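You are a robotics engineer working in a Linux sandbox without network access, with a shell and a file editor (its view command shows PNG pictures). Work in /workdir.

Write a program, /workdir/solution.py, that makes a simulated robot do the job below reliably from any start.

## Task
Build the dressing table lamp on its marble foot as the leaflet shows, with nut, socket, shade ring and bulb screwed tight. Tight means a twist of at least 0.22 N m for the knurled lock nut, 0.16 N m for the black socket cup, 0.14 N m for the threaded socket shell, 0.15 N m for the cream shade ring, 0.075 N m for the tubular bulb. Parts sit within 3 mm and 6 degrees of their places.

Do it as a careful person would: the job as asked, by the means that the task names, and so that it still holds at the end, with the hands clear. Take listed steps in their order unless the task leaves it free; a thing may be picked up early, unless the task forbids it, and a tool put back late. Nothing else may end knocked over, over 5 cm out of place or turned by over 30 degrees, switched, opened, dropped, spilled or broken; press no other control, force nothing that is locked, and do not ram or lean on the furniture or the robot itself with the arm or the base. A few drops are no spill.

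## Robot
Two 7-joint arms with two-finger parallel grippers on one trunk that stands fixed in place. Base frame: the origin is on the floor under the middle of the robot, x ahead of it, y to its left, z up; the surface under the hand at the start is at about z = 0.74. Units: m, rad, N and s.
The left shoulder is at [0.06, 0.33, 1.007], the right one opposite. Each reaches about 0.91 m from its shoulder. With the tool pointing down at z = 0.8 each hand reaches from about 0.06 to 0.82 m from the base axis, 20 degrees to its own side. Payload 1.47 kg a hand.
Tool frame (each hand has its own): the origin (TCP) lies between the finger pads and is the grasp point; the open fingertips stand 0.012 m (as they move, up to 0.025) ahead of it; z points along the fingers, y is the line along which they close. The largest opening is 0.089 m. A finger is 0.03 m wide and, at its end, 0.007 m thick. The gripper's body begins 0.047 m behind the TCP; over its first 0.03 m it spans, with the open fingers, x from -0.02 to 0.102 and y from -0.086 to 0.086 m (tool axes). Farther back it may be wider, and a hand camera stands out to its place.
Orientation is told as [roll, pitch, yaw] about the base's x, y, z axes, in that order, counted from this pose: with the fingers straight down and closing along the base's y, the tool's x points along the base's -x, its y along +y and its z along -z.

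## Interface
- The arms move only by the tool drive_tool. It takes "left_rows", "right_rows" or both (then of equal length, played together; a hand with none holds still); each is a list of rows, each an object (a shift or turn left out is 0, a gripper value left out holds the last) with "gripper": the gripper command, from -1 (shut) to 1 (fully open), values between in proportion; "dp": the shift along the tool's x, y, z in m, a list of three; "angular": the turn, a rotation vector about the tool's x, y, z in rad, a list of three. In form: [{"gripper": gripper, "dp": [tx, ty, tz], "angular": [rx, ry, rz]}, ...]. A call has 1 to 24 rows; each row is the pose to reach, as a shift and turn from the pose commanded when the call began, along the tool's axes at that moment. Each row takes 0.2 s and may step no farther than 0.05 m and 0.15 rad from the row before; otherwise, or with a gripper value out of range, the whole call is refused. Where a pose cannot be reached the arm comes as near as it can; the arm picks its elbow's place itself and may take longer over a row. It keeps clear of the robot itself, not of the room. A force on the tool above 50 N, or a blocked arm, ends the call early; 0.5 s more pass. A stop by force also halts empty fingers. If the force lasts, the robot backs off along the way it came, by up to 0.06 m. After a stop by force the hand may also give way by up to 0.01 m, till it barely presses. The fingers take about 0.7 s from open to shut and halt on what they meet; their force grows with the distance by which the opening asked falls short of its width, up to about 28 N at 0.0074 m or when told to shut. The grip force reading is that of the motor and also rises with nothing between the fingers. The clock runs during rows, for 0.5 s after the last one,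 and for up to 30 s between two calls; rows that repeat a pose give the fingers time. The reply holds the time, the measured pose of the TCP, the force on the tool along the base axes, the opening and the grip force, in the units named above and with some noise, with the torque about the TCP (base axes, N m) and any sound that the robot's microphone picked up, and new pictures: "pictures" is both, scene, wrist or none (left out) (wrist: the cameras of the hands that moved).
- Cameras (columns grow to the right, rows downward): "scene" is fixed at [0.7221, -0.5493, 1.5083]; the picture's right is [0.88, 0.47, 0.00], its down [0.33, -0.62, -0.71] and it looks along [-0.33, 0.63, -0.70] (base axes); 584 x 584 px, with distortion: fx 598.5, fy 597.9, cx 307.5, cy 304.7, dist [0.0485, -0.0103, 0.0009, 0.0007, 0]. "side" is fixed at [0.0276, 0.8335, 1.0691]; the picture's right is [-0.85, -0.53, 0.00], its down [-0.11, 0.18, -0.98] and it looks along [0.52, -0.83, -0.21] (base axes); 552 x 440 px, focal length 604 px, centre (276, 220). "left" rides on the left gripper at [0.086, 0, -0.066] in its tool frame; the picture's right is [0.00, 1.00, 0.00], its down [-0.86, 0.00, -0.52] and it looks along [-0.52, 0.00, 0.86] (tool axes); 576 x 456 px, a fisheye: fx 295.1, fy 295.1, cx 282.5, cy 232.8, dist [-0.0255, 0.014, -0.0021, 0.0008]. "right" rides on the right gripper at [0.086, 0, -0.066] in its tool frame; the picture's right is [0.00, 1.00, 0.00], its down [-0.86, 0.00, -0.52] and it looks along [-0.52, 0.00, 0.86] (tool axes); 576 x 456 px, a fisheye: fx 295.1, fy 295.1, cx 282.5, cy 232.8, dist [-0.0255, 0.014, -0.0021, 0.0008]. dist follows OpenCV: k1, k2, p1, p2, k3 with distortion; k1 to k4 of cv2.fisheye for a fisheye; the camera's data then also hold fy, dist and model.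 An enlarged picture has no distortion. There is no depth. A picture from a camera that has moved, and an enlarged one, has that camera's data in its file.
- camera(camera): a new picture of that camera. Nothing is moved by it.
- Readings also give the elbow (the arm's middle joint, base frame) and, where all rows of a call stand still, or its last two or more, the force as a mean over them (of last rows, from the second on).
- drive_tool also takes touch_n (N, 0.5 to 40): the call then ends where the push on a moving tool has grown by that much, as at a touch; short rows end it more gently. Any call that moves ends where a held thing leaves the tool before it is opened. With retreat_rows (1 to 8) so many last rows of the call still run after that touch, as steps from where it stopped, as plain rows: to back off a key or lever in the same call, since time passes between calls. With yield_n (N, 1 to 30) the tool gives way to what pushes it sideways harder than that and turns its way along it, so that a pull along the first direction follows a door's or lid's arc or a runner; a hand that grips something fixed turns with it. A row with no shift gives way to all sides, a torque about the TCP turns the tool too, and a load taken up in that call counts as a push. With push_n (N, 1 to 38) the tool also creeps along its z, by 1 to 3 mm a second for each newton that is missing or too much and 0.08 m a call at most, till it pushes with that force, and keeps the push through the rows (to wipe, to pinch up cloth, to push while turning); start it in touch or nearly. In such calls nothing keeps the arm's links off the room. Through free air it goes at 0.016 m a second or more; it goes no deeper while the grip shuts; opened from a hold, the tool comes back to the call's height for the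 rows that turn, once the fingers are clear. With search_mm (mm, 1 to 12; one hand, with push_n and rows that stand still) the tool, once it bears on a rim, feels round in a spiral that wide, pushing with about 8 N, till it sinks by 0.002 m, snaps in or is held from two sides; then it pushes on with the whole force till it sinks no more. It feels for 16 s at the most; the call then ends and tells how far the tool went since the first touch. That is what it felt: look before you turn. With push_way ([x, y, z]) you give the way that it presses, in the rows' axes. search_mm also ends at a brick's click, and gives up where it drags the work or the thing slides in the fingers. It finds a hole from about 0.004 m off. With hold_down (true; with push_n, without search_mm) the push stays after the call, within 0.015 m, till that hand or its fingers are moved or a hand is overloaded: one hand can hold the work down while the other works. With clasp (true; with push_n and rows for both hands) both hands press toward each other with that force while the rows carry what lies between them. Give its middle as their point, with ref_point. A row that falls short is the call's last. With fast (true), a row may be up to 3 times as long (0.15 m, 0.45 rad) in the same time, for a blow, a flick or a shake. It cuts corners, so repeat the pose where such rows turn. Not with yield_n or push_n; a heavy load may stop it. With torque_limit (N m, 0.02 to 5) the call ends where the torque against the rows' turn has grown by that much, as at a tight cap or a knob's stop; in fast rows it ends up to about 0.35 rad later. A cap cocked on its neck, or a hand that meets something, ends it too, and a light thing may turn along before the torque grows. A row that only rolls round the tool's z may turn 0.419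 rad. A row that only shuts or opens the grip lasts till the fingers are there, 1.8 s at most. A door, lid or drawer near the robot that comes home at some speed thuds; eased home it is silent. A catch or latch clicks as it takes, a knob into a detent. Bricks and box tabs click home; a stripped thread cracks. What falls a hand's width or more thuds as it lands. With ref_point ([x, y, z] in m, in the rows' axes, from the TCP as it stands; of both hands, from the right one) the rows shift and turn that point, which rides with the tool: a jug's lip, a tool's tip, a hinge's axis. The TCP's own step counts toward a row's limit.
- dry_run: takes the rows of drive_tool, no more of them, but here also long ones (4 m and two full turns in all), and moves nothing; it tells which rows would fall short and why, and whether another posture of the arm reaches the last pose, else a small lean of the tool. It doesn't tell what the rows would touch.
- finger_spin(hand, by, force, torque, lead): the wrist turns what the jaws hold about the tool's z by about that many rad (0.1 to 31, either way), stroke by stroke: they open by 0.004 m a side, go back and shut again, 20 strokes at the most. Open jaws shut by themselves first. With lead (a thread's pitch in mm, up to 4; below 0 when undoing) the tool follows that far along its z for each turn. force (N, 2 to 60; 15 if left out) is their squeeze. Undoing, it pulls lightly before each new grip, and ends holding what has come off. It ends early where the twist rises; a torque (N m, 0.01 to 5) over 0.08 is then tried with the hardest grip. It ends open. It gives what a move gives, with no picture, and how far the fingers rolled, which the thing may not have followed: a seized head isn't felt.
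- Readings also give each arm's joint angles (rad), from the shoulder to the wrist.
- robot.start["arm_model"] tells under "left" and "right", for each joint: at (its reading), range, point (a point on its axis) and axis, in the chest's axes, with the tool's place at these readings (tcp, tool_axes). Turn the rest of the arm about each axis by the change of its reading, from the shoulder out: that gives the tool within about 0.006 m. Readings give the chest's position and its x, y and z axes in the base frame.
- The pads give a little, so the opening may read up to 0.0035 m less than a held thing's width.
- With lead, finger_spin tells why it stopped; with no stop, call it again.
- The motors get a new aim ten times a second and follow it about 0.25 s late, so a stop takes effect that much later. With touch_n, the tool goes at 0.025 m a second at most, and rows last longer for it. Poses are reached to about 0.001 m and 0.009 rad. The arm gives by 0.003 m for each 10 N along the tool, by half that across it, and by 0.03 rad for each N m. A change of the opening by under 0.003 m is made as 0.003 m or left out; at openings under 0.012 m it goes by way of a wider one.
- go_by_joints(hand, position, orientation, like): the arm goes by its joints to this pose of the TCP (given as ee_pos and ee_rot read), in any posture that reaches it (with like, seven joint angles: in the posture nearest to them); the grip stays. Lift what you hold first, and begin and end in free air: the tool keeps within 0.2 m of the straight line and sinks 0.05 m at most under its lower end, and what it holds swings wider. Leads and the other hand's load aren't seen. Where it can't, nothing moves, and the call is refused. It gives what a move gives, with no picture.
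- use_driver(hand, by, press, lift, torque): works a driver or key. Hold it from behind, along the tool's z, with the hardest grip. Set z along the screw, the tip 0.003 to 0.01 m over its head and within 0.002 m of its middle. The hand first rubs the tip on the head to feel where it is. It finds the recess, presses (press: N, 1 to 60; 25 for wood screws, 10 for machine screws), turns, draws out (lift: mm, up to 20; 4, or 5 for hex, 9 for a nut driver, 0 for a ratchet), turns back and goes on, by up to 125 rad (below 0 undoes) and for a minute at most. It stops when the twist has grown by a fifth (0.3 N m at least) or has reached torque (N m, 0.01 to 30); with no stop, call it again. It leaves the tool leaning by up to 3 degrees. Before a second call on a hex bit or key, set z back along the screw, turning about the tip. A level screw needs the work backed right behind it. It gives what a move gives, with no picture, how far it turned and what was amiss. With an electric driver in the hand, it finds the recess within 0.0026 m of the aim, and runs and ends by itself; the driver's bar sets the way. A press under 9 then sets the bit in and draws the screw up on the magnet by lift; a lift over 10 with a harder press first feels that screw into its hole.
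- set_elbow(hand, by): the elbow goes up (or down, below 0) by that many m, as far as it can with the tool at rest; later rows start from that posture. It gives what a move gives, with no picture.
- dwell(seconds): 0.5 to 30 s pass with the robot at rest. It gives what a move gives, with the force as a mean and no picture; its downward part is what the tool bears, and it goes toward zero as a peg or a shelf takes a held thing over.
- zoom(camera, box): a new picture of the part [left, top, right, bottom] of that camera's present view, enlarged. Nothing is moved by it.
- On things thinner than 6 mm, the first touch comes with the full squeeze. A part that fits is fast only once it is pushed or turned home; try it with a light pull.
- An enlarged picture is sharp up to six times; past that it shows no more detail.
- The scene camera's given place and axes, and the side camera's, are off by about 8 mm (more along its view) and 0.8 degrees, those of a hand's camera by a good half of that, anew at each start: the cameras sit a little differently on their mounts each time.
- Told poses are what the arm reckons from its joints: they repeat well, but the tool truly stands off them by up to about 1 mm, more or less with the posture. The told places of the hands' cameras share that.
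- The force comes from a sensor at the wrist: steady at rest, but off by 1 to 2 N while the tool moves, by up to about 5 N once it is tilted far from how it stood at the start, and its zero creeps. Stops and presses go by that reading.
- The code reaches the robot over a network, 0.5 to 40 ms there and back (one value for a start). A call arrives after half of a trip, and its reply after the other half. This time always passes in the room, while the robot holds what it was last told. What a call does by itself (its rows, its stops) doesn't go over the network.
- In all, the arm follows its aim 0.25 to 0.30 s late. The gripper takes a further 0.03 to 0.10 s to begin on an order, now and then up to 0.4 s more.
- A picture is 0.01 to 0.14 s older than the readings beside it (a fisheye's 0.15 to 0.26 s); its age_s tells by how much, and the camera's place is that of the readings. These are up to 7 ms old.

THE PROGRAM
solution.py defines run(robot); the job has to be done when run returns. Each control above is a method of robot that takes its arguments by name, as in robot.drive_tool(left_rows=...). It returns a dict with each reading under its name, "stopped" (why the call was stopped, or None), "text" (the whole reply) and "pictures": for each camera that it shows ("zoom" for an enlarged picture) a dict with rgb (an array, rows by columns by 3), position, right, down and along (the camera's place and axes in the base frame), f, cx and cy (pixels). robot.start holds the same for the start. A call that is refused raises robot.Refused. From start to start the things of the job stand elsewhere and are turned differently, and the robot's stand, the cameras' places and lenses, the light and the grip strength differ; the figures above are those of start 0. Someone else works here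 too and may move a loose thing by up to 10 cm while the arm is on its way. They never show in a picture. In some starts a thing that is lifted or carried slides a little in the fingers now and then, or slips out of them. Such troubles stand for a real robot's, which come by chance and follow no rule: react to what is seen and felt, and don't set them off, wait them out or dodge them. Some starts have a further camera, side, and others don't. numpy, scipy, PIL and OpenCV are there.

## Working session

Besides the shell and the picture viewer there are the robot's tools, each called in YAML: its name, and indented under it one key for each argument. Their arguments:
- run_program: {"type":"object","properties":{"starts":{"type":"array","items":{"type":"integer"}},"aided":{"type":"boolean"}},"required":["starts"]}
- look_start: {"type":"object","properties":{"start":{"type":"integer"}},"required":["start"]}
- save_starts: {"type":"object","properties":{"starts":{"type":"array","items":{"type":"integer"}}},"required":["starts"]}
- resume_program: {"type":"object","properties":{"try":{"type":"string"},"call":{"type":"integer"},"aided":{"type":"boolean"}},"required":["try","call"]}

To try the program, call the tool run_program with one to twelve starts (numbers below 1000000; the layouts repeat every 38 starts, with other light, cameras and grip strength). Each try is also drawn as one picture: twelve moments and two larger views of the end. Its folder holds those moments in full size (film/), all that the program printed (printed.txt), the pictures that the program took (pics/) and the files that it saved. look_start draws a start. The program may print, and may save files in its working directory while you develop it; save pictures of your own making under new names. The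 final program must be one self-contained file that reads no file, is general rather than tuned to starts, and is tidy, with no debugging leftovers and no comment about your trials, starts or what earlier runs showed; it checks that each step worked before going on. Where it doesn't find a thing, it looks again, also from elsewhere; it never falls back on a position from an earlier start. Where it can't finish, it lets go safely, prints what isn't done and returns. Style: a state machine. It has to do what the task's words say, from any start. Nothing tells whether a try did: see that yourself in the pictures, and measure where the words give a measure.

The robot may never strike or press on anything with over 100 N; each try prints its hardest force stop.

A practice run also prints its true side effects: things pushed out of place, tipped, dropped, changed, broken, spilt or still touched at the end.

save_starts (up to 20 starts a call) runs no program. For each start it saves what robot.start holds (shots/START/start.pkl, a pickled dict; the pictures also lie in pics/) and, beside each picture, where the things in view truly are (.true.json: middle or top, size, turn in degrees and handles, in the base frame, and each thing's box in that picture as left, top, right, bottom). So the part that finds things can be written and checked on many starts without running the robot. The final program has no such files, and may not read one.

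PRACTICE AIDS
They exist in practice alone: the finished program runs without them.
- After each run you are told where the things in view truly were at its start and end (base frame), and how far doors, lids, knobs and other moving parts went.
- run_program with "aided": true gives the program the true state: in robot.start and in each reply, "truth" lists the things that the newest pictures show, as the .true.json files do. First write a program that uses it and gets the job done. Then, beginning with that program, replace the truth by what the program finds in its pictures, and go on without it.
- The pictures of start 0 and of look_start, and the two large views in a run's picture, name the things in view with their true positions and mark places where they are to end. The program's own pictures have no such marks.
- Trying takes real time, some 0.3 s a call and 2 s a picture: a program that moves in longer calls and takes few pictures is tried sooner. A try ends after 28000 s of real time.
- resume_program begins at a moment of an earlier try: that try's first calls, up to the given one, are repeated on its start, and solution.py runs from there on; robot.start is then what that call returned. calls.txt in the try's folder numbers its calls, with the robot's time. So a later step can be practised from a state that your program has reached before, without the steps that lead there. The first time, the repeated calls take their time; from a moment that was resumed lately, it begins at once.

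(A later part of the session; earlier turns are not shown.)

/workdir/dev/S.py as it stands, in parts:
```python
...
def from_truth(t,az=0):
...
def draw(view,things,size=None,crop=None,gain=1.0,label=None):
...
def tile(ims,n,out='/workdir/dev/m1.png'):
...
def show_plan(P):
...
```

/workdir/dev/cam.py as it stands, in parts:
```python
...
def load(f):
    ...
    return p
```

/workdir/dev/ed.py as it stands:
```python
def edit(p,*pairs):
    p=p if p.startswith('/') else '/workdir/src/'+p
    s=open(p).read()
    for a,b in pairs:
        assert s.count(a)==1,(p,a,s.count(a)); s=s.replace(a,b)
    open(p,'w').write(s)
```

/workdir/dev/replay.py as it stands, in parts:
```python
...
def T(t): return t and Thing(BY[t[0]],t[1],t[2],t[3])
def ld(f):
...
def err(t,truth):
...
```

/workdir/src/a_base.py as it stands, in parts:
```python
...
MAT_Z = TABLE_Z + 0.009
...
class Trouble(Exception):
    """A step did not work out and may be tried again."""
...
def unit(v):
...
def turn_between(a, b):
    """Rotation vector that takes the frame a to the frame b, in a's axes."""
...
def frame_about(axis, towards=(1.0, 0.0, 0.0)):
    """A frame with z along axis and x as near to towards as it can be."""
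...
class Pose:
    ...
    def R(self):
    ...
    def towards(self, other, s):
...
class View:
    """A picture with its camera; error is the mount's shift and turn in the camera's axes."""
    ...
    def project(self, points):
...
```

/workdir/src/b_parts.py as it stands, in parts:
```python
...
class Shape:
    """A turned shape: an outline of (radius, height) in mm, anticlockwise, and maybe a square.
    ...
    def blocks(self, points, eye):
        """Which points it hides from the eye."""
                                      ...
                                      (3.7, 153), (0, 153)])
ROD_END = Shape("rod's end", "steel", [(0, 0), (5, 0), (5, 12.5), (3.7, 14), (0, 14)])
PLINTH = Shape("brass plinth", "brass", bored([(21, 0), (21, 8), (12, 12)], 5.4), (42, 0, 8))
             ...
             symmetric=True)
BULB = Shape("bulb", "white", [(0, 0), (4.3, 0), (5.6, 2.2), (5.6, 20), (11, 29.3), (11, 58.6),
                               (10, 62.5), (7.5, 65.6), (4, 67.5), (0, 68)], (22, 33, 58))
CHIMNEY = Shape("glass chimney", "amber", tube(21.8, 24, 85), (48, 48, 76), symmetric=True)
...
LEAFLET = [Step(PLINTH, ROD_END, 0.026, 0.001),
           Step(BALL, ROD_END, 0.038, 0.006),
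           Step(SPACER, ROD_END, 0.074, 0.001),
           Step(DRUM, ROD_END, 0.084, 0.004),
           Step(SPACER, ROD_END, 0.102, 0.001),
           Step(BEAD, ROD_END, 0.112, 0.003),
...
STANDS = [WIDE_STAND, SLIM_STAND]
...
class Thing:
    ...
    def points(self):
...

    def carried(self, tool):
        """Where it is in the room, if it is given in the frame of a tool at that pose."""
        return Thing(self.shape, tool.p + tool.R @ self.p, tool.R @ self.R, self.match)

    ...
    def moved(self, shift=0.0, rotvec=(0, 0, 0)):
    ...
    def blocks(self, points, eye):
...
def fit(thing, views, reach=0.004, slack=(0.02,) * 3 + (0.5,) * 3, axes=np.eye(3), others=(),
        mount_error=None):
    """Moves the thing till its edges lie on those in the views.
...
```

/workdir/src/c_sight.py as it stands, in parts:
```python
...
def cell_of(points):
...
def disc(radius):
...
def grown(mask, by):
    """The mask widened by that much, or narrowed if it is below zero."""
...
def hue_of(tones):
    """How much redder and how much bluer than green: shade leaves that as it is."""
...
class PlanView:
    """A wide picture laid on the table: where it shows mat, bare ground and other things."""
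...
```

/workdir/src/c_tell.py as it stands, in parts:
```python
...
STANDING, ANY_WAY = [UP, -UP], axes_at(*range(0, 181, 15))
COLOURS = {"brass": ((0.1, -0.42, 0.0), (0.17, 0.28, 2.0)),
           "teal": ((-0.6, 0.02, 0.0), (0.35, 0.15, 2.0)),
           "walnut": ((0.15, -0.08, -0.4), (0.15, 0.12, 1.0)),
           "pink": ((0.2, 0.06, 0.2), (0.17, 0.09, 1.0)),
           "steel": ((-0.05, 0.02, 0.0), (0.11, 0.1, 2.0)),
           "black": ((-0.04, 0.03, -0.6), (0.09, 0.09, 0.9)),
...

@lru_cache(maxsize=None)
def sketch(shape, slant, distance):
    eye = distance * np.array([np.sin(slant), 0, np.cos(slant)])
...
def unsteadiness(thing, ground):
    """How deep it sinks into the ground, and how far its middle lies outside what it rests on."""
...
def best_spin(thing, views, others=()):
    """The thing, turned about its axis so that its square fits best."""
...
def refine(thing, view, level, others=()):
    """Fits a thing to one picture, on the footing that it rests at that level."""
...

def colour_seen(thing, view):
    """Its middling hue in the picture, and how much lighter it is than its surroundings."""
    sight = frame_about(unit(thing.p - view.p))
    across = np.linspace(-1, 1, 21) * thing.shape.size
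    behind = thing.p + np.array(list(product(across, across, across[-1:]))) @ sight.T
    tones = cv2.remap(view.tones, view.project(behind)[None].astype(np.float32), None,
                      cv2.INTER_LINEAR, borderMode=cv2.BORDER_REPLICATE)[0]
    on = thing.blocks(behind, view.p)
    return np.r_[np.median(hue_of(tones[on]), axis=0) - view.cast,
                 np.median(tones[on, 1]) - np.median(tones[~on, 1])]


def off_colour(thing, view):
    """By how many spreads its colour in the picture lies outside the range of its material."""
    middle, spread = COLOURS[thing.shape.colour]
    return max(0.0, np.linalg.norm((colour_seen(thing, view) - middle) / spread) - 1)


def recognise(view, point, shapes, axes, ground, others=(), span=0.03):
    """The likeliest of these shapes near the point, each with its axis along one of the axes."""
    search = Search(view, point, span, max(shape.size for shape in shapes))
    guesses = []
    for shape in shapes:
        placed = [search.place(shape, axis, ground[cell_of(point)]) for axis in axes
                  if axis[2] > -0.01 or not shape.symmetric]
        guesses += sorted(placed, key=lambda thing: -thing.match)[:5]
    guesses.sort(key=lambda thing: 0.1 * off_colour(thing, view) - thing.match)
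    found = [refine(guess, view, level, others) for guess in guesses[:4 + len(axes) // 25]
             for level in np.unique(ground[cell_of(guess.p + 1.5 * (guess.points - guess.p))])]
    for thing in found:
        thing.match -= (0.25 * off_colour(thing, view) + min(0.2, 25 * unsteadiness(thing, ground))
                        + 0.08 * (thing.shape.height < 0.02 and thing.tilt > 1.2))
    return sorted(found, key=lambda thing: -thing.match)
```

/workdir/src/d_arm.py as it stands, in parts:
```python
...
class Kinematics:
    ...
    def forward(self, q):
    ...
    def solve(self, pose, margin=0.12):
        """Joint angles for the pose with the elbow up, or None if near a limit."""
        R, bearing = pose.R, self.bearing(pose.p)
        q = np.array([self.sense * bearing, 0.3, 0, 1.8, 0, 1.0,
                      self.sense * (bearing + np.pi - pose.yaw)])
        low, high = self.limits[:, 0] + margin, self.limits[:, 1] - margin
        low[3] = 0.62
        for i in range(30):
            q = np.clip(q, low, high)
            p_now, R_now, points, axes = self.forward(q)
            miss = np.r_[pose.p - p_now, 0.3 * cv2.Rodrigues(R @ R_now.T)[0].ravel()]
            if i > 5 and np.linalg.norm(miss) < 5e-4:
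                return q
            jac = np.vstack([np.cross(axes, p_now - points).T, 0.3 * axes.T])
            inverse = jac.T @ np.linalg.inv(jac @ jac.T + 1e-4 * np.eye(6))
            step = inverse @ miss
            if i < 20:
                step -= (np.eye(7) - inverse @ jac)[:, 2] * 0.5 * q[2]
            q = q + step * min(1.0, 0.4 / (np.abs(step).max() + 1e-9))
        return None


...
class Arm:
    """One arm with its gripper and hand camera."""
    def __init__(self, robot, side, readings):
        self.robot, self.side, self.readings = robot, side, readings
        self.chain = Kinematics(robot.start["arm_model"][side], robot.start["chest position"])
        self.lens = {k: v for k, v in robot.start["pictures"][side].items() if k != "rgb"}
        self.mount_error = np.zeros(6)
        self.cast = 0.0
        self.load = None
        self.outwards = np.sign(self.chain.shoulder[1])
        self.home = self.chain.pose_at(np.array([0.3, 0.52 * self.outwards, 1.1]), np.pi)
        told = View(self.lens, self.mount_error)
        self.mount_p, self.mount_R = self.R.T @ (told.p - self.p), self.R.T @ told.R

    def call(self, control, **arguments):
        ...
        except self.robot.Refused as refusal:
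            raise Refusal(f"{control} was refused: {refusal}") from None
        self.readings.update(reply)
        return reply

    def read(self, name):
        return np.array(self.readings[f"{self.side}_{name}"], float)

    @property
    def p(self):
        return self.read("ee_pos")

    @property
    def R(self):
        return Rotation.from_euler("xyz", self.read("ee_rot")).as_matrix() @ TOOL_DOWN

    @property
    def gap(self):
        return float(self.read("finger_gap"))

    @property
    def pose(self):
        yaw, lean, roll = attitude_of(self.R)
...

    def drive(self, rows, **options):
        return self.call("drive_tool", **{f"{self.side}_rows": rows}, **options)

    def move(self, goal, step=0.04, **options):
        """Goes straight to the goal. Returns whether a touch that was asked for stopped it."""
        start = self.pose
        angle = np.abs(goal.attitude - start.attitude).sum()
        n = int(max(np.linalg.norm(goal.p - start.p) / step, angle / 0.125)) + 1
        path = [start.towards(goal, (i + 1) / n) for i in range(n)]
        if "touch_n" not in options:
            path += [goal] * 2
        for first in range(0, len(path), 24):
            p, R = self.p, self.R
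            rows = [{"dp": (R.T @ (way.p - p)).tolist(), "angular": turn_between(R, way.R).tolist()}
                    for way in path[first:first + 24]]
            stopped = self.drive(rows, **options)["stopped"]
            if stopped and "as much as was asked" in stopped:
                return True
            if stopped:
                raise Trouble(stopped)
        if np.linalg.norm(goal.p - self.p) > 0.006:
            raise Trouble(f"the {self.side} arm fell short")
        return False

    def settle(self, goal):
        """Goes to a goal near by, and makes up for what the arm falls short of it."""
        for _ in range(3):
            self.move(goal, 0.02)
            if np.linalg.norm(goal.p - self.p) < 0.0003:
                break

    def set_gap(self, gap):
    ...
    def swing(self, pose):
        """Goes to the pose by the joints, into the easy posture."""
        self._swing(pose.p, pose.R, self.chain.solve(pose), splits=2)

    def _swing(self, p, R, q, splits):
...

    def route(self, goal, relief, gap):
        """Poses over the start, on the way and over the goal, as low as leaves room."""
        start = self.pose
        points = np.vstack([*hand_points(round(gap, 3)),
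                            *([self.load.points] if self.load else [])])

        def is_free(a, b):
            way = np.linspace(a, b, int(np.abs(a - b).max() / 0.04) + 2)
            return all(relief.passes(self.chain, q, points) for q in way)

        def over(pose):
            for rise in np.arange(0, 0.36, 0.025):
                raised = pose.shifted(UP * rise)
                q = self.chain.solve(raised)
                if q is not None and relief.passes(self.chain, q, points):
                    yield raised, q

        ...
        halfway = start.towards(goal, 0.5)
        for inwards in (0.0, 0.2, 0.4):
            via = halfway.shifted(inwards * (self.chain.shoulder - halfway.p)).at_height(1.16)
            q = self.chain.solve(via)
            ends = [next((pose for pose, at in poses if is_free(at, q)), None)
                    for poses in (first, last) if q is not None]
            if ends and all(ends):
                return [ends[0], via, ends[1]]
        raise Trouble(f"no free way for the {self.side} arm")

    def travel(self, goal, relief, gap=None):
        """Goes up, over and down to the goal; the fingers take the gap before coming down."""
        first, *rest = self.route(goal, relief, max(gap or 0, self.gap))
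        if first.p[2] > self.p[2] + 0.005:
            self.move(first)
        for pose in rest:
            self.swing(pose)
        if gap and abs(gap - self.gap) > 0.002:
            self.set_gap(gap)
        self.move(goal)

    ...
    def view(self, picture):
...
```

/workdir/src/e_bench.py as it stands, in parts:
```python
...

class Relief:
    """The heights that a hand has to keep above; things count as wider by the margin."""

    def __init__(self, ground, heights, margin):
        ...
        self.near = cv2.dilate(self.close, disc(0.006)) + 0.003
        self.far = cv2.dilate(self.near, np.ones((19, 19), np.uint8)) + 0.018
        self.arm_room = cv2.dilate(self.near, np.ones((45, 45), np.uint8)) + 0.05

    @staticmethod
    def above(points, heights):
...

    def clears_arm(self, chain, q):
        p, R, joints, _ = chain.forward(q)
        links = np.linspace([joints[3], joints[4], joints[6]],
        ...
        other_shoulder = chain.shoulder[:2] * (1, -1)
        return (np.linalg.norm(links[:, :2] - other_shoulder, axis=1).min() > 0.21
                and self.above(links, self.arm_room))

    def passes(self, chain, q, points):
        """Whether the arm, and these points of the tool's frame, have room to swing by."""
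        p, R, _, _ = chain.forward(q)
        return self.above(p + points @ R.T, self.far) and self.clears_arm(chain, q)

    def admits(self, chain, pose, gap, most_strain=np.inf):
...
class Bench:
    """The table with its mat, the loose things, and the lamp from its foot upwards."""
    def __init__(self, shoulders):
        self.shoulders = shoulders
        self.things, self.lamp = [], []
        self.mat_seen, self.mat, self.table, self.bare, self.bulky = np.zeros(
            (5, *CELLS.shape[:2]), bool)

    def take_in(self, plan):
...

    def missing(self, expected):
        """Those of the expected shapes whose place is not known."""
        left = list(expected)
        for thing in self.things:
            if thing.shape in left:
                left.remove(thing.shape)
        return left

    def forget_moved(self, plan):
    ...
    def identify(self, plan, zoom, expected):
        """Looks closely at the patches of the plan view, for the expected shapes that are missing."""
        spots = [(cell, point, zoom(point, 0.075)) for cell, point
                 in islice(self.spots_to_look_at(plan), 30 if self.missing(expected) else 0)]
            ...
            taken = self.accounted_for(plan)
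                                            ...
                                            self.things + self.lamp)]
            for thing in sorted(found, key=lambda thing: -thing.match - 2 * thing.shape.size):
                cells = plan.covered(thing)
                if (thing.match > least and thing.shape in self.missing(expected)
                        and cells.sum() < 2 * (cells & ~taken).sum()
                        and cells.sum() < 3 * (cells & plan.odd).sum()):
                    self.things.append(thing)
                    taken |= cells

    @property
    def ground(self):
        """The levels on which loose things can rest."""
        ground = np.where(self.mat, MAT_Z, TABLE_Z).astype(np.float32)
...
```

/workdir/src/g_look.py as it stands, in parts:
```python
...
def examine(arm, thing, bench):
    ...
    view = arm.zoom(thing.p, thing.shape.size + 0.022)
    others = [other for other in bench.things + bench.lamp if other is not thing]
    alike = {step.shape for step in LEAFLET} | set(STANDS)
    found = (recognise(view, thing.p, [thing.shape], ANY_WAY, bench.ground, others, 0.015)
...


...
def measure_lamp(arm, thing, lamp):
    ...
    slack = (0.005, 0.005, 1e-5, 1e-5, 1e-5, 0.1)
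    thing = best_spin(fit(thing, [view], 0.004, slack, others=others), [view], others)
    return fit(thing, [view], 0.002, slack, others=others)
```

```bash
cd /workdir/dev; cat > sv.py <<'EOF'
"""replay the surveys of traced runs offline: python3 sv.py '017*' [first-n]"""
from replay import *
import re,os
def pictures(dr):
    vs=sorted(glob.glob(dr+'/v[0-9]*.png'),key=lambda f:int(re.findall(r'v(\d+)\.png',f)[0])); ps=sorted([p for p in glob.glob(dr+'/pics/*.png') if '/000_' not in p],key=lambda f:int(f.split('/')[-1].split('_')[0]))
    return {int(re.findall(r'v(\d+)\.png',v)[0]):p for v,p in zip(vs,ps)}
def surveys(dr):
    P=pictures(dr)
    for f in sorted(glob.glob(dr+'/v*_plan.pkl')):
        d=ld(f); n=d['view']['n']+1; Z=[]
        while n in P and 'zoom' in P[n]:
            v=View(load(P[n]),d['err'],d['V'].blockers[0],d['V'].cast); Z.append(v); n+=1
        yield f,d,Z
def centre_dir(v): return unit(v.R@np.r_[(np.array(v.rgb.shape[1::-1])/2-v.c)/v.f,1])
if __name__=='__main__':
    ims=[]; bad=0; tot=0
    for dr in sorted(glob.glob('../runs/'+sys.argv[1])):
        B=Bench([]); where={}; EXP=[s.shape for s in LEAFLET]+STANDS; TR={}; t0=time.time()
        for f,d,Z in surveys(dr):
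            if len(d['lamp'])>1 or d['view']['n']>125: break
            B.lamp=[T(t) for t in d['lamp']]; P=PlanView(d['V']); B.take_in(P)
            for z in Z: z.cast=P.cast
            if not Z: continue
            def zoom(pt,r): return max(Z,key=lambda v:centre_dir(v)@unit(pt-v.p))
            n=len(B.things); B.identify(P,zoom,EXP)
            for th in B.things:
                if th not in where: where[th]=zoom(th.p,0)
            for x in d['truth'] or []: TR[x['name'],tuple(x['centre'])]=x
        print(dr[8:],'missing',[m.name for m in B.missing(EXP)],round(time.time()-t0))
        for th in B.things:
            e,s=err(th,list(TR.values())); tot+=1
            if e is None and 'stand' in th.shape.name:
                if not any(np.linalg.norm(th.p-x['centre'])<0.02 for x in TR.values()): continue
                s='stand on a part'
            elif e is not None:
                a,b=map(float,s.split()[-1].split('/'))
                if np.linalg.norm(e)<5 and (abs(a-b)<10 or th.shape.symmetric and abs(180-a-b)<10): continue
            bad+=1; print('    ',s or th.shape.name,np.round(th.p,3)); ims.append(draw(where[th],[th],size=300,crop=0.06,label=dr[8:]+th.shape.name))
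    print(bad,tot)
    if ims: tile(ims,5)
EOF
export OMP_NUM_THREADS=1; python3 sv.py '017*'
```

```text
017_start0 missing [] 15
     bulb m=0.69 err [-232.6, 373.0, -0.0] tilt 0/0 [0.337 0.24  0.783]
     spacer m=0.51 err [352.9, -297.7, -1.3] tilt 88/0 [ 0.695 -0.055  0.753]
017_start1 missing ['glass chimney'] 17
017_start18 missing ['brass spacer'] 17
     bulb m=0.63 err [-250.7, 571.3, 8.7] tilt 18/0 [0.262 0.16  0.783]
017_start20 missing ['brass spacer'] 22
     bulb m=0.79 err [-181.3, 499.3, -0.0] tilt 11/0 [0.375 0.291 0.783]
017_start22 missing [] 18
017_start3 missing [] 10
     bulb m=0.64 err [-310.6, 387.5, 9.0] tilt 0/0 [0.351 0.084 0.783]
     spacer m=0.53 err [9.5, -678.7, -1.0] tilt 63/0 [ 0.562 -0.648  0.753]
017_start5 missing [] 16
017_start6 missing ['brass spacer'] 13
     ring m=0.82 err [4.9, 1.2, 0.5] tilt 0/0 [ 0.508 -0.243  0.758]
     dish m=0.73 err [5.9, -1.1, -0.0] tilt 0/0 [ 0.317 -0.348  0.754]
     bulb m=0.85 err [-111.5, 376.5, 0.0] tilt 11/0 [0.314 0.04  0.783]
     shell m=0.65 err [6.9, 1.7, 1.5] tilt 97/96 [ 0.525 -0.433  0.755]
10 132
```

View /workdir/dev/m1.png

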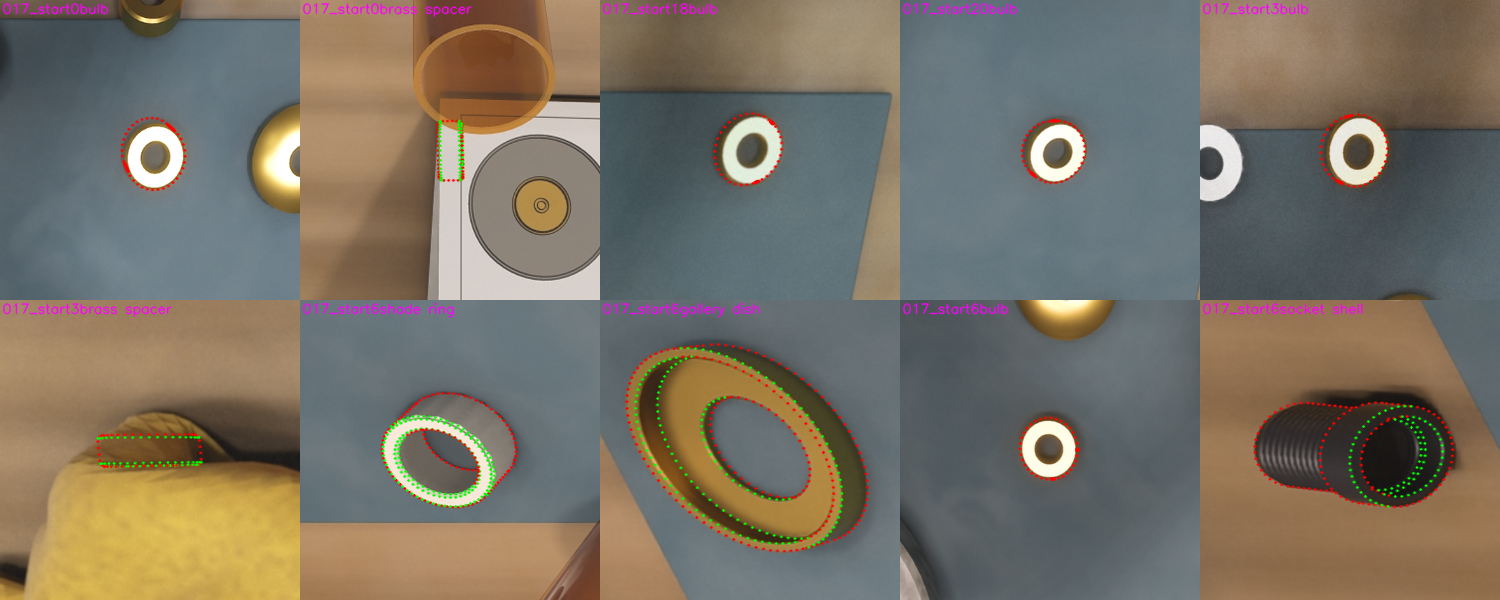

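```bash
cd /workdir/dev; cat > t26.py <<'EOF'
from sv import *
import collections
S=collections.defaultdict(list)
def add(t,v,tag):
    c=colour_seen(t,v); S[t.shape.name].append((c,tag,t.match))
for dr in sorted(glob.glob('../runs/017*')):
    for f,d,Z in surveys(dr):
        if not Z: continue
        for x in d['truth']:
            if x['tilt']%180>1 or 'foot' in x['name']: continue
            t=from_truth(x)
            if t.p[2]>0.8: continue
            v=max(Z,key=lambda v:centre_dir(v)@unit(t.p-v.p))
            if np.linalg.norm(np.cross(centre_dir(v),t.p-v.p))>0.04: continue
            t=refine(t,v,t.points[:,2].min())
            if t.match>0.5: add(t,v,'s')
    for f in sorted(glob.glob(dr+'/v*_examine.pkl')):
        d=ld(f); t=T(d['got'] or d['thing']); e,_=err(t,d['truth'])
        if e is not None and np.linalg.norm(e)<5: add(t,d['V'],'e')
pickle.dump(dict(S),open('/tmp/col.pkl','wb'))
for k,L in S.items():
    col=BY[k].colour; m,s=COLOURS[col]; C=np.array([c for c,_,_ in L]); off=np.maximum(0,np.linalg.norm((C-m)/s,axis=1)-1)
    print(k,len(L),'mean',np.round(C.mean(0),2),'sd',np.round(C.std(0),2),'off:',[np.round(c,2).tolist()+[round(o,1)] for c,o in zip(C,off) if o>0.15])
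EOF
export OMP_NUM_THREADS=1; python3 t26.py 2>&1 | sed 's/np.float64//g'
```

```text
Traceback (most recent call last):
  File "/workdir/dev/t26.py", line 10, in <module>
    if x['tilt']%180>1 or 'foot' in x['name']: continue
       ~^^^^^^^^
KeyError: 'tilt'
```

```bash
cd /workdir/dev; sed -i "s/if x\['tilt'\]%180>1 or 'foot' in x\['name'\]/if x.get('tilt',9)%180>1 or x['name'].split()[-1] not in SH or 'foot' in x['name']/" t26.py; export OMP_NUM_THREADS=1; python3 t26.py 2>&1 | sed 's/np.float64//g'
```

```text
brass plinth 17 mean [ 0.15 -0.42 -0.15] sd [0.03 0.08 0.29] off: []
teal ball 16 mean [-0.45  0.   -0.01] sd [0.13 0.01 0.25] off: []
brass spacer 37 mean [ 0.09 -0.32  0.25] sd [0.06 0.14 0.51] off: [[0.0, -0.01, 0.7, (0.6)], [-0.04, -0.13, 0.9, (0.4)], [-0.05, -0.13, 1.07, (0.5)], [-0.04, -0.09, 0.8, (0.5)], [0.0, -0.07, 0.74, (0.4)], [0.01, -0.1, 0.99, (0.4)], [-0.01, -0.21, 1.15, (0.2)], [0.01, -0.09, 0.92, (0.4)]]
walnut drum 15 mean [ 0.16 -0.09 -0.2 ] sd [0.05 0.03 0.3 ] off: []
pink bead 15 mean [0.24 0.04 0.21] sd [0.04 0.01 0.22] off: []
glass chimney 14 mean [ 0.23 -0.32 -0.24] sd [0.08 0.08 0.13] off: [[0.16, -0.2, -0.13, (0.2)], [0.12, -0.15, -0.17, (0.5)]]
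brass crown 14 mean [ 0.16 -0.45 -0.  ] sd [0.04 0.08 0.3 ] off: []
lock nut 14 mean [-0.01  0.    0.44] sd [0.02 0.01 0.39] off: []
socket cup 24 mean [-0.02  0.01 -0.46] sd [0.03 0.02 0.32] off: [[0.05, -0.01, -0.1, (0.2)]]
socket shell 17 mean [-0.02  0.02 -0.59] sd [0.02 0.01 0.12] off: []
shade ring 16 mean [ 0.   -0.05  0.34] sd [0.03 0.02 0.26] off: [[0.08, -0.1, -0.08, (0.4)]]
bulb 28 mean [ 0.02 -0.1   0.15] sd [0.04 0.04 0.17] off: [[0.06, -0.14, 0.03, (0.4)], [0.02, -0.14, 0.06, (0.2)], [0.12, -0.22, -0.11, (1.4)], [0.09, -0.17, -0.18, (0.9)], [0.08, -0.15, -0.12, (0.7)], [0.07, -0.13, 0.07, (0.4)], [0.11, -0.22, -0.11, (1.3)]]
porcelain core 17 mean [ 0.02 -0.05  0.13] sd [0.03 0.03 0.19] off: [[0.06, -0.1, 0.01, (0.2)]]
gallery dish 16 mean [ 0.15 -0.42  0.05] sd [0.03 0.1  0.23] off: []
```

```bash
cd /workdir/dev
python3 - <<'EOF'
from ed import edit
edit('b_parts.py',
('[(0, 0), (5, 0), (5, 12.5), (3.7, 14), (0, 14)]','[(0, 0), (5, 0), (5, 20.5), (3.7, 22), (0, 22)]'),
('BULB = Shape("bulb", "white",','BULB = Shape("bulb", "pearl",'),
('''    def carried(self, tool):''','''    def overlaps(self, other):
        return np.linalg.norm((self.p - other.p)[:2]) < max(self.shape.radius, other.shape.radius)

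    def carried(self, tool):'''))
s=open('../src/c_tell.py').read()
a=s.index('COLOURS = {'); b=s.index('@lru_cache(maxsize=None)\ndef sketch')
s=s[:a]+'''# Ranges, as middle and spread, of a material's hue and of its lightness against its surroundings.
GLARE = ((-0.01, -0.09, 0.95), (0.07, 0.12, 0.4))
COLOURS = {"brass": [((0.1, -0.42, 0.0), (0.17, 0.28, 2.0)), GLARE],
           "teal": [((-0.6, 0.02, 0.0), (0.35, 0.15, 2.0))],
           "walnut": [((0.15, -0.08, -0.4), (0.15, 0.12, 1.0))],
           "pink": [((0.2, 0.06, 0.2), (0.17, 0.09, 1.0))],
           "steel": [((-0.04, 0.02, 0.2), (0.11, 0.1, 2.0))],
           "black": [((-0.03, 0.02, -0.6), (0.09, 0.09, 0.9))],
           "white": [((-0.01, -0.04, 0.25), (0.1, 0.11, 0.75))],
           "pearl": [((0.03, -0.11, 0.1), (0.13, 0.16, 0.7))],
           "amber": [((0.22, -0.37, -0.1), (0.16, 0.28, 1.0))],
           "beech": [((0.06, -0.19, 0.3), (0.09, 0.09, 1.0))]}


'''+s[b:]
a=s.index('def colour_seen'); b=s.index('def recognise')
s=s[:a]+'''def off_colour(thing, view):
    """By how many spreads its colour in the picture lies outside the ranges of its material."""
    sight = frame_about(unit(thing.p - view.p))
    across = np.linspace(-1, 1, 21) * thing.shape.size
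    behind = thing.p + np.array(list(product(across, across, across[-1:]))) @ sight.T
    tones = cv2.remap(view.tones, view.project(behind)[None].astype(np.float32), None,
                      cv2.INTER_LINEAR, borderMode=cv2.BORDER_REPLICATE)[0]
    on = thing.blocks(behind, view.p)
    if on.all() or not on.any():
        return 1.0
    seen = np.r_[np.median(hue_of(tones[on]), axis=0) - view.cast,
                 np.median(tones[on, 1]) - np.median(tones[~on, 1])]
    return max(0.0, min(np.linalg.norm((seen - middle) / spread) - 1
                        for middle, spread in COLOURS[thing.shape.colour]))


def doubt(thing, view, ground):
    """What speaks against a thing whose edges fit; a bulb seen end on looks like any disc."""
    is_on_rim = thing.shape.height < 0.02 and thing.tilt > 1.2
    is_end_on = thing.shape is BULB and abs(thing.axis @ unit(view.p - thing.p)) > 0.96
    return (0.25 * off_colour(thing, view) + min(0.2, 25 * unsteadiness(thing, ground))
            + 0.08 * is_on_rim + 0.25 * is_end_on)


'''+s[b:]
a=s.index('        thing.match -= (0.25'); b=s.index('    return sorted(found')
s=s[:a]+'        thing.match -= doubt(thing, view, ground)\n'+s[b:]
open('../src/c_tell.py','w').write(s)
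edit('e_bench.py',
('''    def missing(self, expected):
        """Those of the expected shapes whose place is not known."""
        left = list(expected)
        for thing in self.things:
            if thing.shape in left:
                left.remove(thing.shape)
        return left
''','''    def missing(self, expected, least_match=0.0):
        """Those of the expected shapes whose place is not known."""
        left = list(expected)
        for thing in self.things:
            if thing.shape in left and thing.match > least_match:
                left.remove(thing.shape)
        return left

    def apart_from(self, thing):
        return [other for other in self.things if not other.overlaps(thing)]
'''),
('''        """Looks closely at the patches of the plan view, for the expected shapes that are missing."""
''','''        """Looks closely at the plan view's patches for the shapes that are missing or in doubt."""
        doubtful = [thing for thing in self.things if thing.match <= SURE]
        self.things = [thing for thing in self.things if thing.match > SURE]
        to_beat = {thing.shape: thing.match for thing in doubtful}
'''),
('''                if (thing.match > least and thing.shape in self.missing(expected)
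''','''                if (thing.match > max(least, to_beat.get(thing.shape, 0))
                        and thing.shape in self.missing(expected)
'''),
('''                    taken |= cells
''','''                    taken |= cells
        for thing in doubtful:
            if thing.shape in self.missing(expected) and self.apart_from(thing) == self.things:
                self.things.append(thing)
'''),
('''class Relief:''','''SURE = 0.6


class Relief:'''))
EOF
export OMP_NUM_THREADS=1; python3 sv.py '017*'
```

```text
017_start0 missing [] 16
017_start1 missing ['glass chimney'] 25
     cup m=0.58 err [526.3, 352.8, 4.1] tilt 101/180 [0.864 0.091 0.756]
017_start18 missing [] 20
017_start20 missing [] 26
017_start22 missing [] 22
017_start3 missing [] 11
017_start5 missing [] 17
017_start6 missing [] 12
     ring m=0.82 err [4.9, 1.2, 0.5] tilt 0/0 [ 0.508 -0.243  0.758]
     dish m=0.73 err [5.9, -1.1, -0.0] tilt 0/0 [ 0.317 -0.348  0.754]
     shell m=0.65 err [6.9, 1.7, 1.5] tilt 97/96 [ 0.525 -0.433  0.755]
4 135
```

```bash
cd /workdir/dev; grep -n "found\|missing\|SURVEY" ../runs/017_start1/log.txt | cut -c1-150 | sed -n 12,50p; cat > t27.py <<'EOF'
from sv import *
ims=[]
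dr='../runs/'+sys.argv[1]
B=Bench([])
for f,d,Z in surveys(dr):
    if d['view']['n']>160: break
    B.lamp=[T(t) for t in d['lamp']]; P=PlanView(d['V']); B.take_in(P)
    for x in d['truth']:
        if x['name'].split()[-1] in sys.argv[2:] and Z:
            t=from_truth(x); v=max(Z,key=lambda v:centre_dir(v)@unit(t.p-v.p)); v.cast=P.cast
            if np.linalg.norm(np.cross(centre_dir(v),t.p-v.p))>0.06: print(f,x['name'],'no zoom', 'odd',P.odd[cell_of(t.p)],'bulky',B.bulky[cell_of(t.p)],'table',P.table[cell_of(t.p)],t.p); continue
            r=recognise(v,t.p,[t.shape],ANY_WAY,B.ground)[0]; print(f,err(r,d['truth'])[1],'doubt %.2f'%doubt(r,v,B.ground)); ims.append(draw(v,[r],size=300,crop=0.06))
    ims.append(cv2.resize(show_plan(P),(492,300)))
tile(ims,3)
EOF
python3 t27.py 017_start1 cup chimney
```

```text
92:# found chimney p=[743.1, -269.7, 764.0] ax=[-0.971, 0.241, -0.003] m=0.78 ERR [-0.9, 0.3, 1.0] tilt 90/90 yaw 76.0
93:# found spacer p=[703.4, 48.9, 749.5] ax=[0.429, 0.005, 0.903] m=0.85 ERR [-0.6, 0.9, 0.5] tilt 25/25 yaw 3.0
94:# found dish p=[460.3, -447.1, 753.2] ax=[-0.001, -0.314, 0.949] m=0.62 ERR [0.3, -0.1, 0.2] tilt 18/18 yaw 162.0
95:# found shell p=[553.0, -352.4, 767.0] ax=[0.0, 0.0, 1.0] m=0.62 ERR [-0.0, 0.6, -0.0] tilt 0/0 yaw -30.0
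96:# found ring p=[695.7, -434.2, 755.9] ax=[0.337, -0.139, 0.931] m=0.61 ERR [0.7, 0.8, -0.1] tilt 21/21 yaw 12.0
97:# found cup p=[338.2, -261.6, 752.0] ax=[-0.0, -0.0, -1.0] m=0.52 spin=78.8 ERR [0.2, 0.4, -0.0] tilt 180/180 yaw -31.0
98:# missing ['bulb']
100:# ===== SURVEY brass plinth troubles 0
113:# found bulb p=[480.3, -379.5, 783.0] ax=[0.0, 0.0, 1.0] m=0.73 ERR [1.3, 0.5, -0.0] tilt 0/0 yaw -145.0
114:# missing []
312:# 226 go_by_joints REFUSED it found no way there; nothing moved
842:# 598 go_by_joints REFUSED it found no way there; nothing moved
844:# 599 go_by_joints REFUSED it found no way there; nothing moved
../runs/017_start1/v052_plan.pkl chimney m=0.80 err [-0.9, 0.2, 1.0] tilt 90/90 doubt 0.00
../runs/017_start1/v052_plan.pkl cup m=0.52 err [0.2, 0.4, -0.1] tilt 180/180 doubt 0.00
../runs/017_start1/v078_plan.pkl amber glass chimney no zoom odd True bulky False table True [ 0.744 -0.27   0.763]
../runs/017_start1/v078_plan.pkl black socket cup no zoom odd True bulky False table True [ 0.338 -0.262  0.752]
```

View /workdir/dev/m1.png

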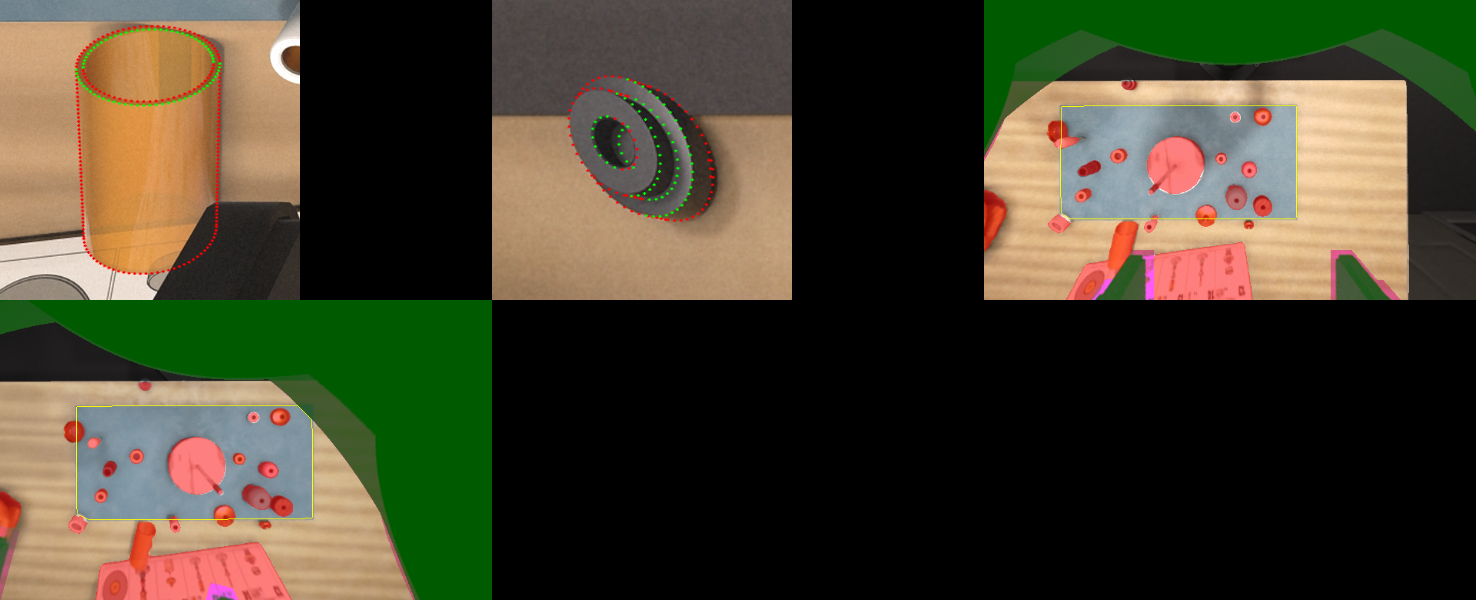

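```bash
cd /workdir/dev; python3 - <<'EOF'
from ed import edit
edit('e_bench.py',
('''        self.things, self.lamp = [], []
''','''        self.things, self.lamp, self.rejected = [], [], []
'''),
('''    def apart_from(self, thing):
        return [other for other in self.things if not other.overlaps(thing)]
''','''    def apart_from(self, thing):
        return [other for other in self.things if not other.overlaps(thing)]

    def reject(self, thing):
        self.things.remove(thing)
        self.rejected.append(thing)

    def unlikeliness(self, thing):
        """It counts against a find to lie far from the mat, or to have been rejected before."""
        times = sum(old.shape is thing.shape and old.overlaps(thing) for old in self.rejected)
        return 0.07 * (times + (not grown(self.mat, 0.12)[cell_of(thing.p)]))
'''),
('''            for thing in sorted(found, key=lambda thing: -thing.match - 2 * thing.shape.size):
''','''            for thing in found:
                thing.match -= self.unlikeliness(thing)
            for thing in sorted(found, key=lambda thing: -thing.match - 2 * thing.shape.size):
'''),
('''        self.far = cv2.dilate(self.near, np.ones((19, 19), np.uint8)) + 0.018
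''','''        self.far = cv2.dilate(self.near, np.ones((19, 19), np.uint8)) + 0.018
        self.over_all = np.maximum(self.far, MAT_Z + CHIMNEY.height + 0.012)
'''),
('''    def clears_arm(self, chain, q):
''','''    def clears_arm(self, chain, q, shoulder_room=0.22):
'''),
('.min() > 0.21\n','.min() > shoulder_room\n'),
('''    def passes(self, chain, q, points):
        """Whether the arm, and these points of the tool's frame, have room to swing by."""
        p, R, _, _ = chain.forward(q)
        return self.above(p + points @ R.T, self.far) and self.clears_arm(chain, q)
''','''    def passes(self, chain, q, points, care):
        """Whether these points of the tool's frame have room to swing by.

        With care of 1 so must the arm; with 2 they also pass over any part not known of.
        """
        p, R, _, _ = chain.forward(q)
        return (self.above(p + points @ R.T, self.over_all if care > 1 else self.far)
                and (care < 1 or self.clears_arm(chain, q, 0.2)))
'''))
edit('g_look.py',
('''    others = [other for other in bench.things + bench.lamp if other is not thing]
''','''    others = bench.apart_from(thing) + bench.lamp
'''),
('''    thing = best_spin(fit(thing, [view], 0.004, slack, others=others), [view], others)
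    return fit(thing, [view], 0.002, slack, others=others)
''','''    ahead = unit((thing.p - view.p) * (1, 1, 0))
    fits = [fit(thing.moved(by * ahead), [view], reach, slack, others=others)
            for by, reach in ((0, 0.004), (0, 0.002), (-0.002, 0.002), (0.002, 0.002))]
    thing = best_spin(max(fits, key=lambda seen: seen.match), [view], others)
    return fit(thing, [view], 0.002, slack, others=others)
'''))
edit('d_arm.py',
('''        self.load = None
        self.outwards''','''        self.load = self.commanded = None
        self.outwards'''),
('''    def drive(self, rows, **options):
''','''    @property
    def aim(self):
        """The commanded pose, from which rows count; the measured one where it is not known."""
        return self.commanded or self.pose

    def drive(self, rows, **options):
'''),
('''        start = self.pose
        angle = np.abs(goal.attitude - start.attitude).sum()
''','''        start = self.aim
        angle = np.abs(goal.attitude - start.attitude).sum()
'''),
('''            p, R = self.p, self.R
            rows = [{"dp": (R.T @ (way.p - p)).tolist(), "angular": turn_between(R, way.R).tolist()}
                    for way in path[first:first + 24]]
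            stopped = self.drive(rows, **options)["stopped"]
            if stopped and "as much as was asked" in stopped:
                return True
            if stopped:
                raise Trouble(stopped)
        if np.linalg.norm(goal.p - self.p) > 0.006:
            raise Trouble(f"the {self.side} arm fell short")
        return False

    def settle(self, goal):
        """Goes to a goal near by, and makes up for what the arm falls short of it."""
        for _ in range(3):
            self.move(goal, 0.02)
            if np.linalg.norm(goal.p - self.p) < 0.0003:
                break
''','''            p, R, poses = self.aim.p, self.aim.R, path[first:first + 24]
            rows = [{"dp": (R.T @ (way.p - p)).tolist(), "angular": turn_between(R, way.R).tolist()}
                    for way in poses]
            stopped = self.drive(rows, **options)["stopped"]
            self.commanded = None if stopped else poses[-1]
            if stopped and "as much as was asked" in stopped:
                way = goal.p - start.p
                self.commanded = start.towards(goal, (self.p - start.p) @ way / (way @ way + 1e-12))
                return True
            if stopped:
                raise Trouble(stopped)
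        if np.linalg.norm(goal.p - self.p) > (0.015 if options else 0.006):
            self.commanded = None
            raise Trouble(f"the {self.side} arm fell short")
        return False
'''),
('''        self._swing(pose.p, pose.R, self.chain.solve(pose), splits=2)
''','''        q = self.chain.solve(pose)
        if q is None:
            raise Trouble(f"the {self.side} arm does not reach there")
        self.commanded = None
        self._swing(pose.p, pose.R, q, splits=2)
        self.commanded = pose

    def spin(self, **arguments):
        self.commanded = None
        return self.call("finger_spin", hand=self.side, **arguments)
'''),
('''    def route(self, goal, relief, gap):
        """Poses over the start, on the way and over the goal, as low as leaves room."""
''','''    def route(self, goal, relief, gap, care):
        """Poses over the start, on the way and over the goal, as low as leaves room, if any."""
'''),
('''relief.passes(self.chain, q, points) for q in way''','''relief.passes(self.chain, q, points, care) for q in way'''),
('''relief.passes(self.chain, q, points):''','''relief.passes(self.chain, q, points, care):'''),
('''        raise Trouble(f"no free way for the {self.side} arm")
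''','''        return None
'''),
('''        first, *rest = self.route(goal, relief, max(gap or 0, self.gap))
''','''        routes = (self.route(goal, relief, max(gap or 0, self.gap), care) for care in (2, 1, 0))
        first, *rest = next(filter(None, routes), [None])
        if first is None:
            raise Trouble(f"there is no free way for the {self.side} arm")
'''))
EOF
cat t16.py; cat t14.py
```

```text
from replay import *
for f in sorted(glob.glob(sys.argv[1]+'/v*_examine.pkl')):
    d=ld(f); B=bench_of(d); th=T(d['thing']); B.things.append(th); t0=time.time()
    r=examine(FA(d),th,B); e,s=err(r,d['truth']); e0,s0=err(T(d['got']),d['truth'])
    if len(sys.argv)>2 or e is None or np.abs(e).max()>1.5 or r.match<.7 or e0 is None or np.abs(e0).max()>1.5: print(f.split('runs/')[1][:-12],s,'| was',s0,'%.1fs'%(time.time()-t0),flush=True)
from fake import *
for s in map(int,sys.argv[1:]):
    arms,B=scene(s); out=[]; t0=time.time()
    for st in LEAFLET:
        c=[t for t in B.things if t.shape is st.shape]
        if not c: out.append(st.shape.name.split()[-1]+'?'); continue
        th=c[0]; txt=st.shape.name.split()[-1]
        for k in range(4):
            t1=time.time()
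            g=plan_grasp(B,arms,st,th,[])
            if g is None: txt+=' FAIL tilt%d %s'%(np.degrees(th.tilt),th.p); break
            dt=time.time()-t1
            if st.shape is CROWN and not g.set_down: break
            if g.set_down or round(g.pose.lean,2) not in(0,.55,.64) or g.opening<st.shape.width+.0159 or dt>2: txt+=' [%s t%d l%.2f r%.2f f%.1f o%d%s %.1fs]'%(g.arm.side[0],np.degrees(th.tilt),g.pose.lean,g.pose.roll,1000*firmness(g.load),1000*(g.opening-st.shape.width),'>%.2f'%g.set_down.lean if g.set_down else '',dt)
            if not g.set_down: break
            B.things.remove(th); th=let_go(g.load.carried(g.set_down)); B.things.append(th)
        B.things.remove(th); B.lamp.append(Thing(st.shape,np.r_[B.lamp[0].p[:2],MAT_Z+st.seat+st.shape.height/2]))
        if ' ' in txt: out.append(txt)
    print(s,'%.0fs'%(time.time()-t0),'; '.join(out),flush=True)
```

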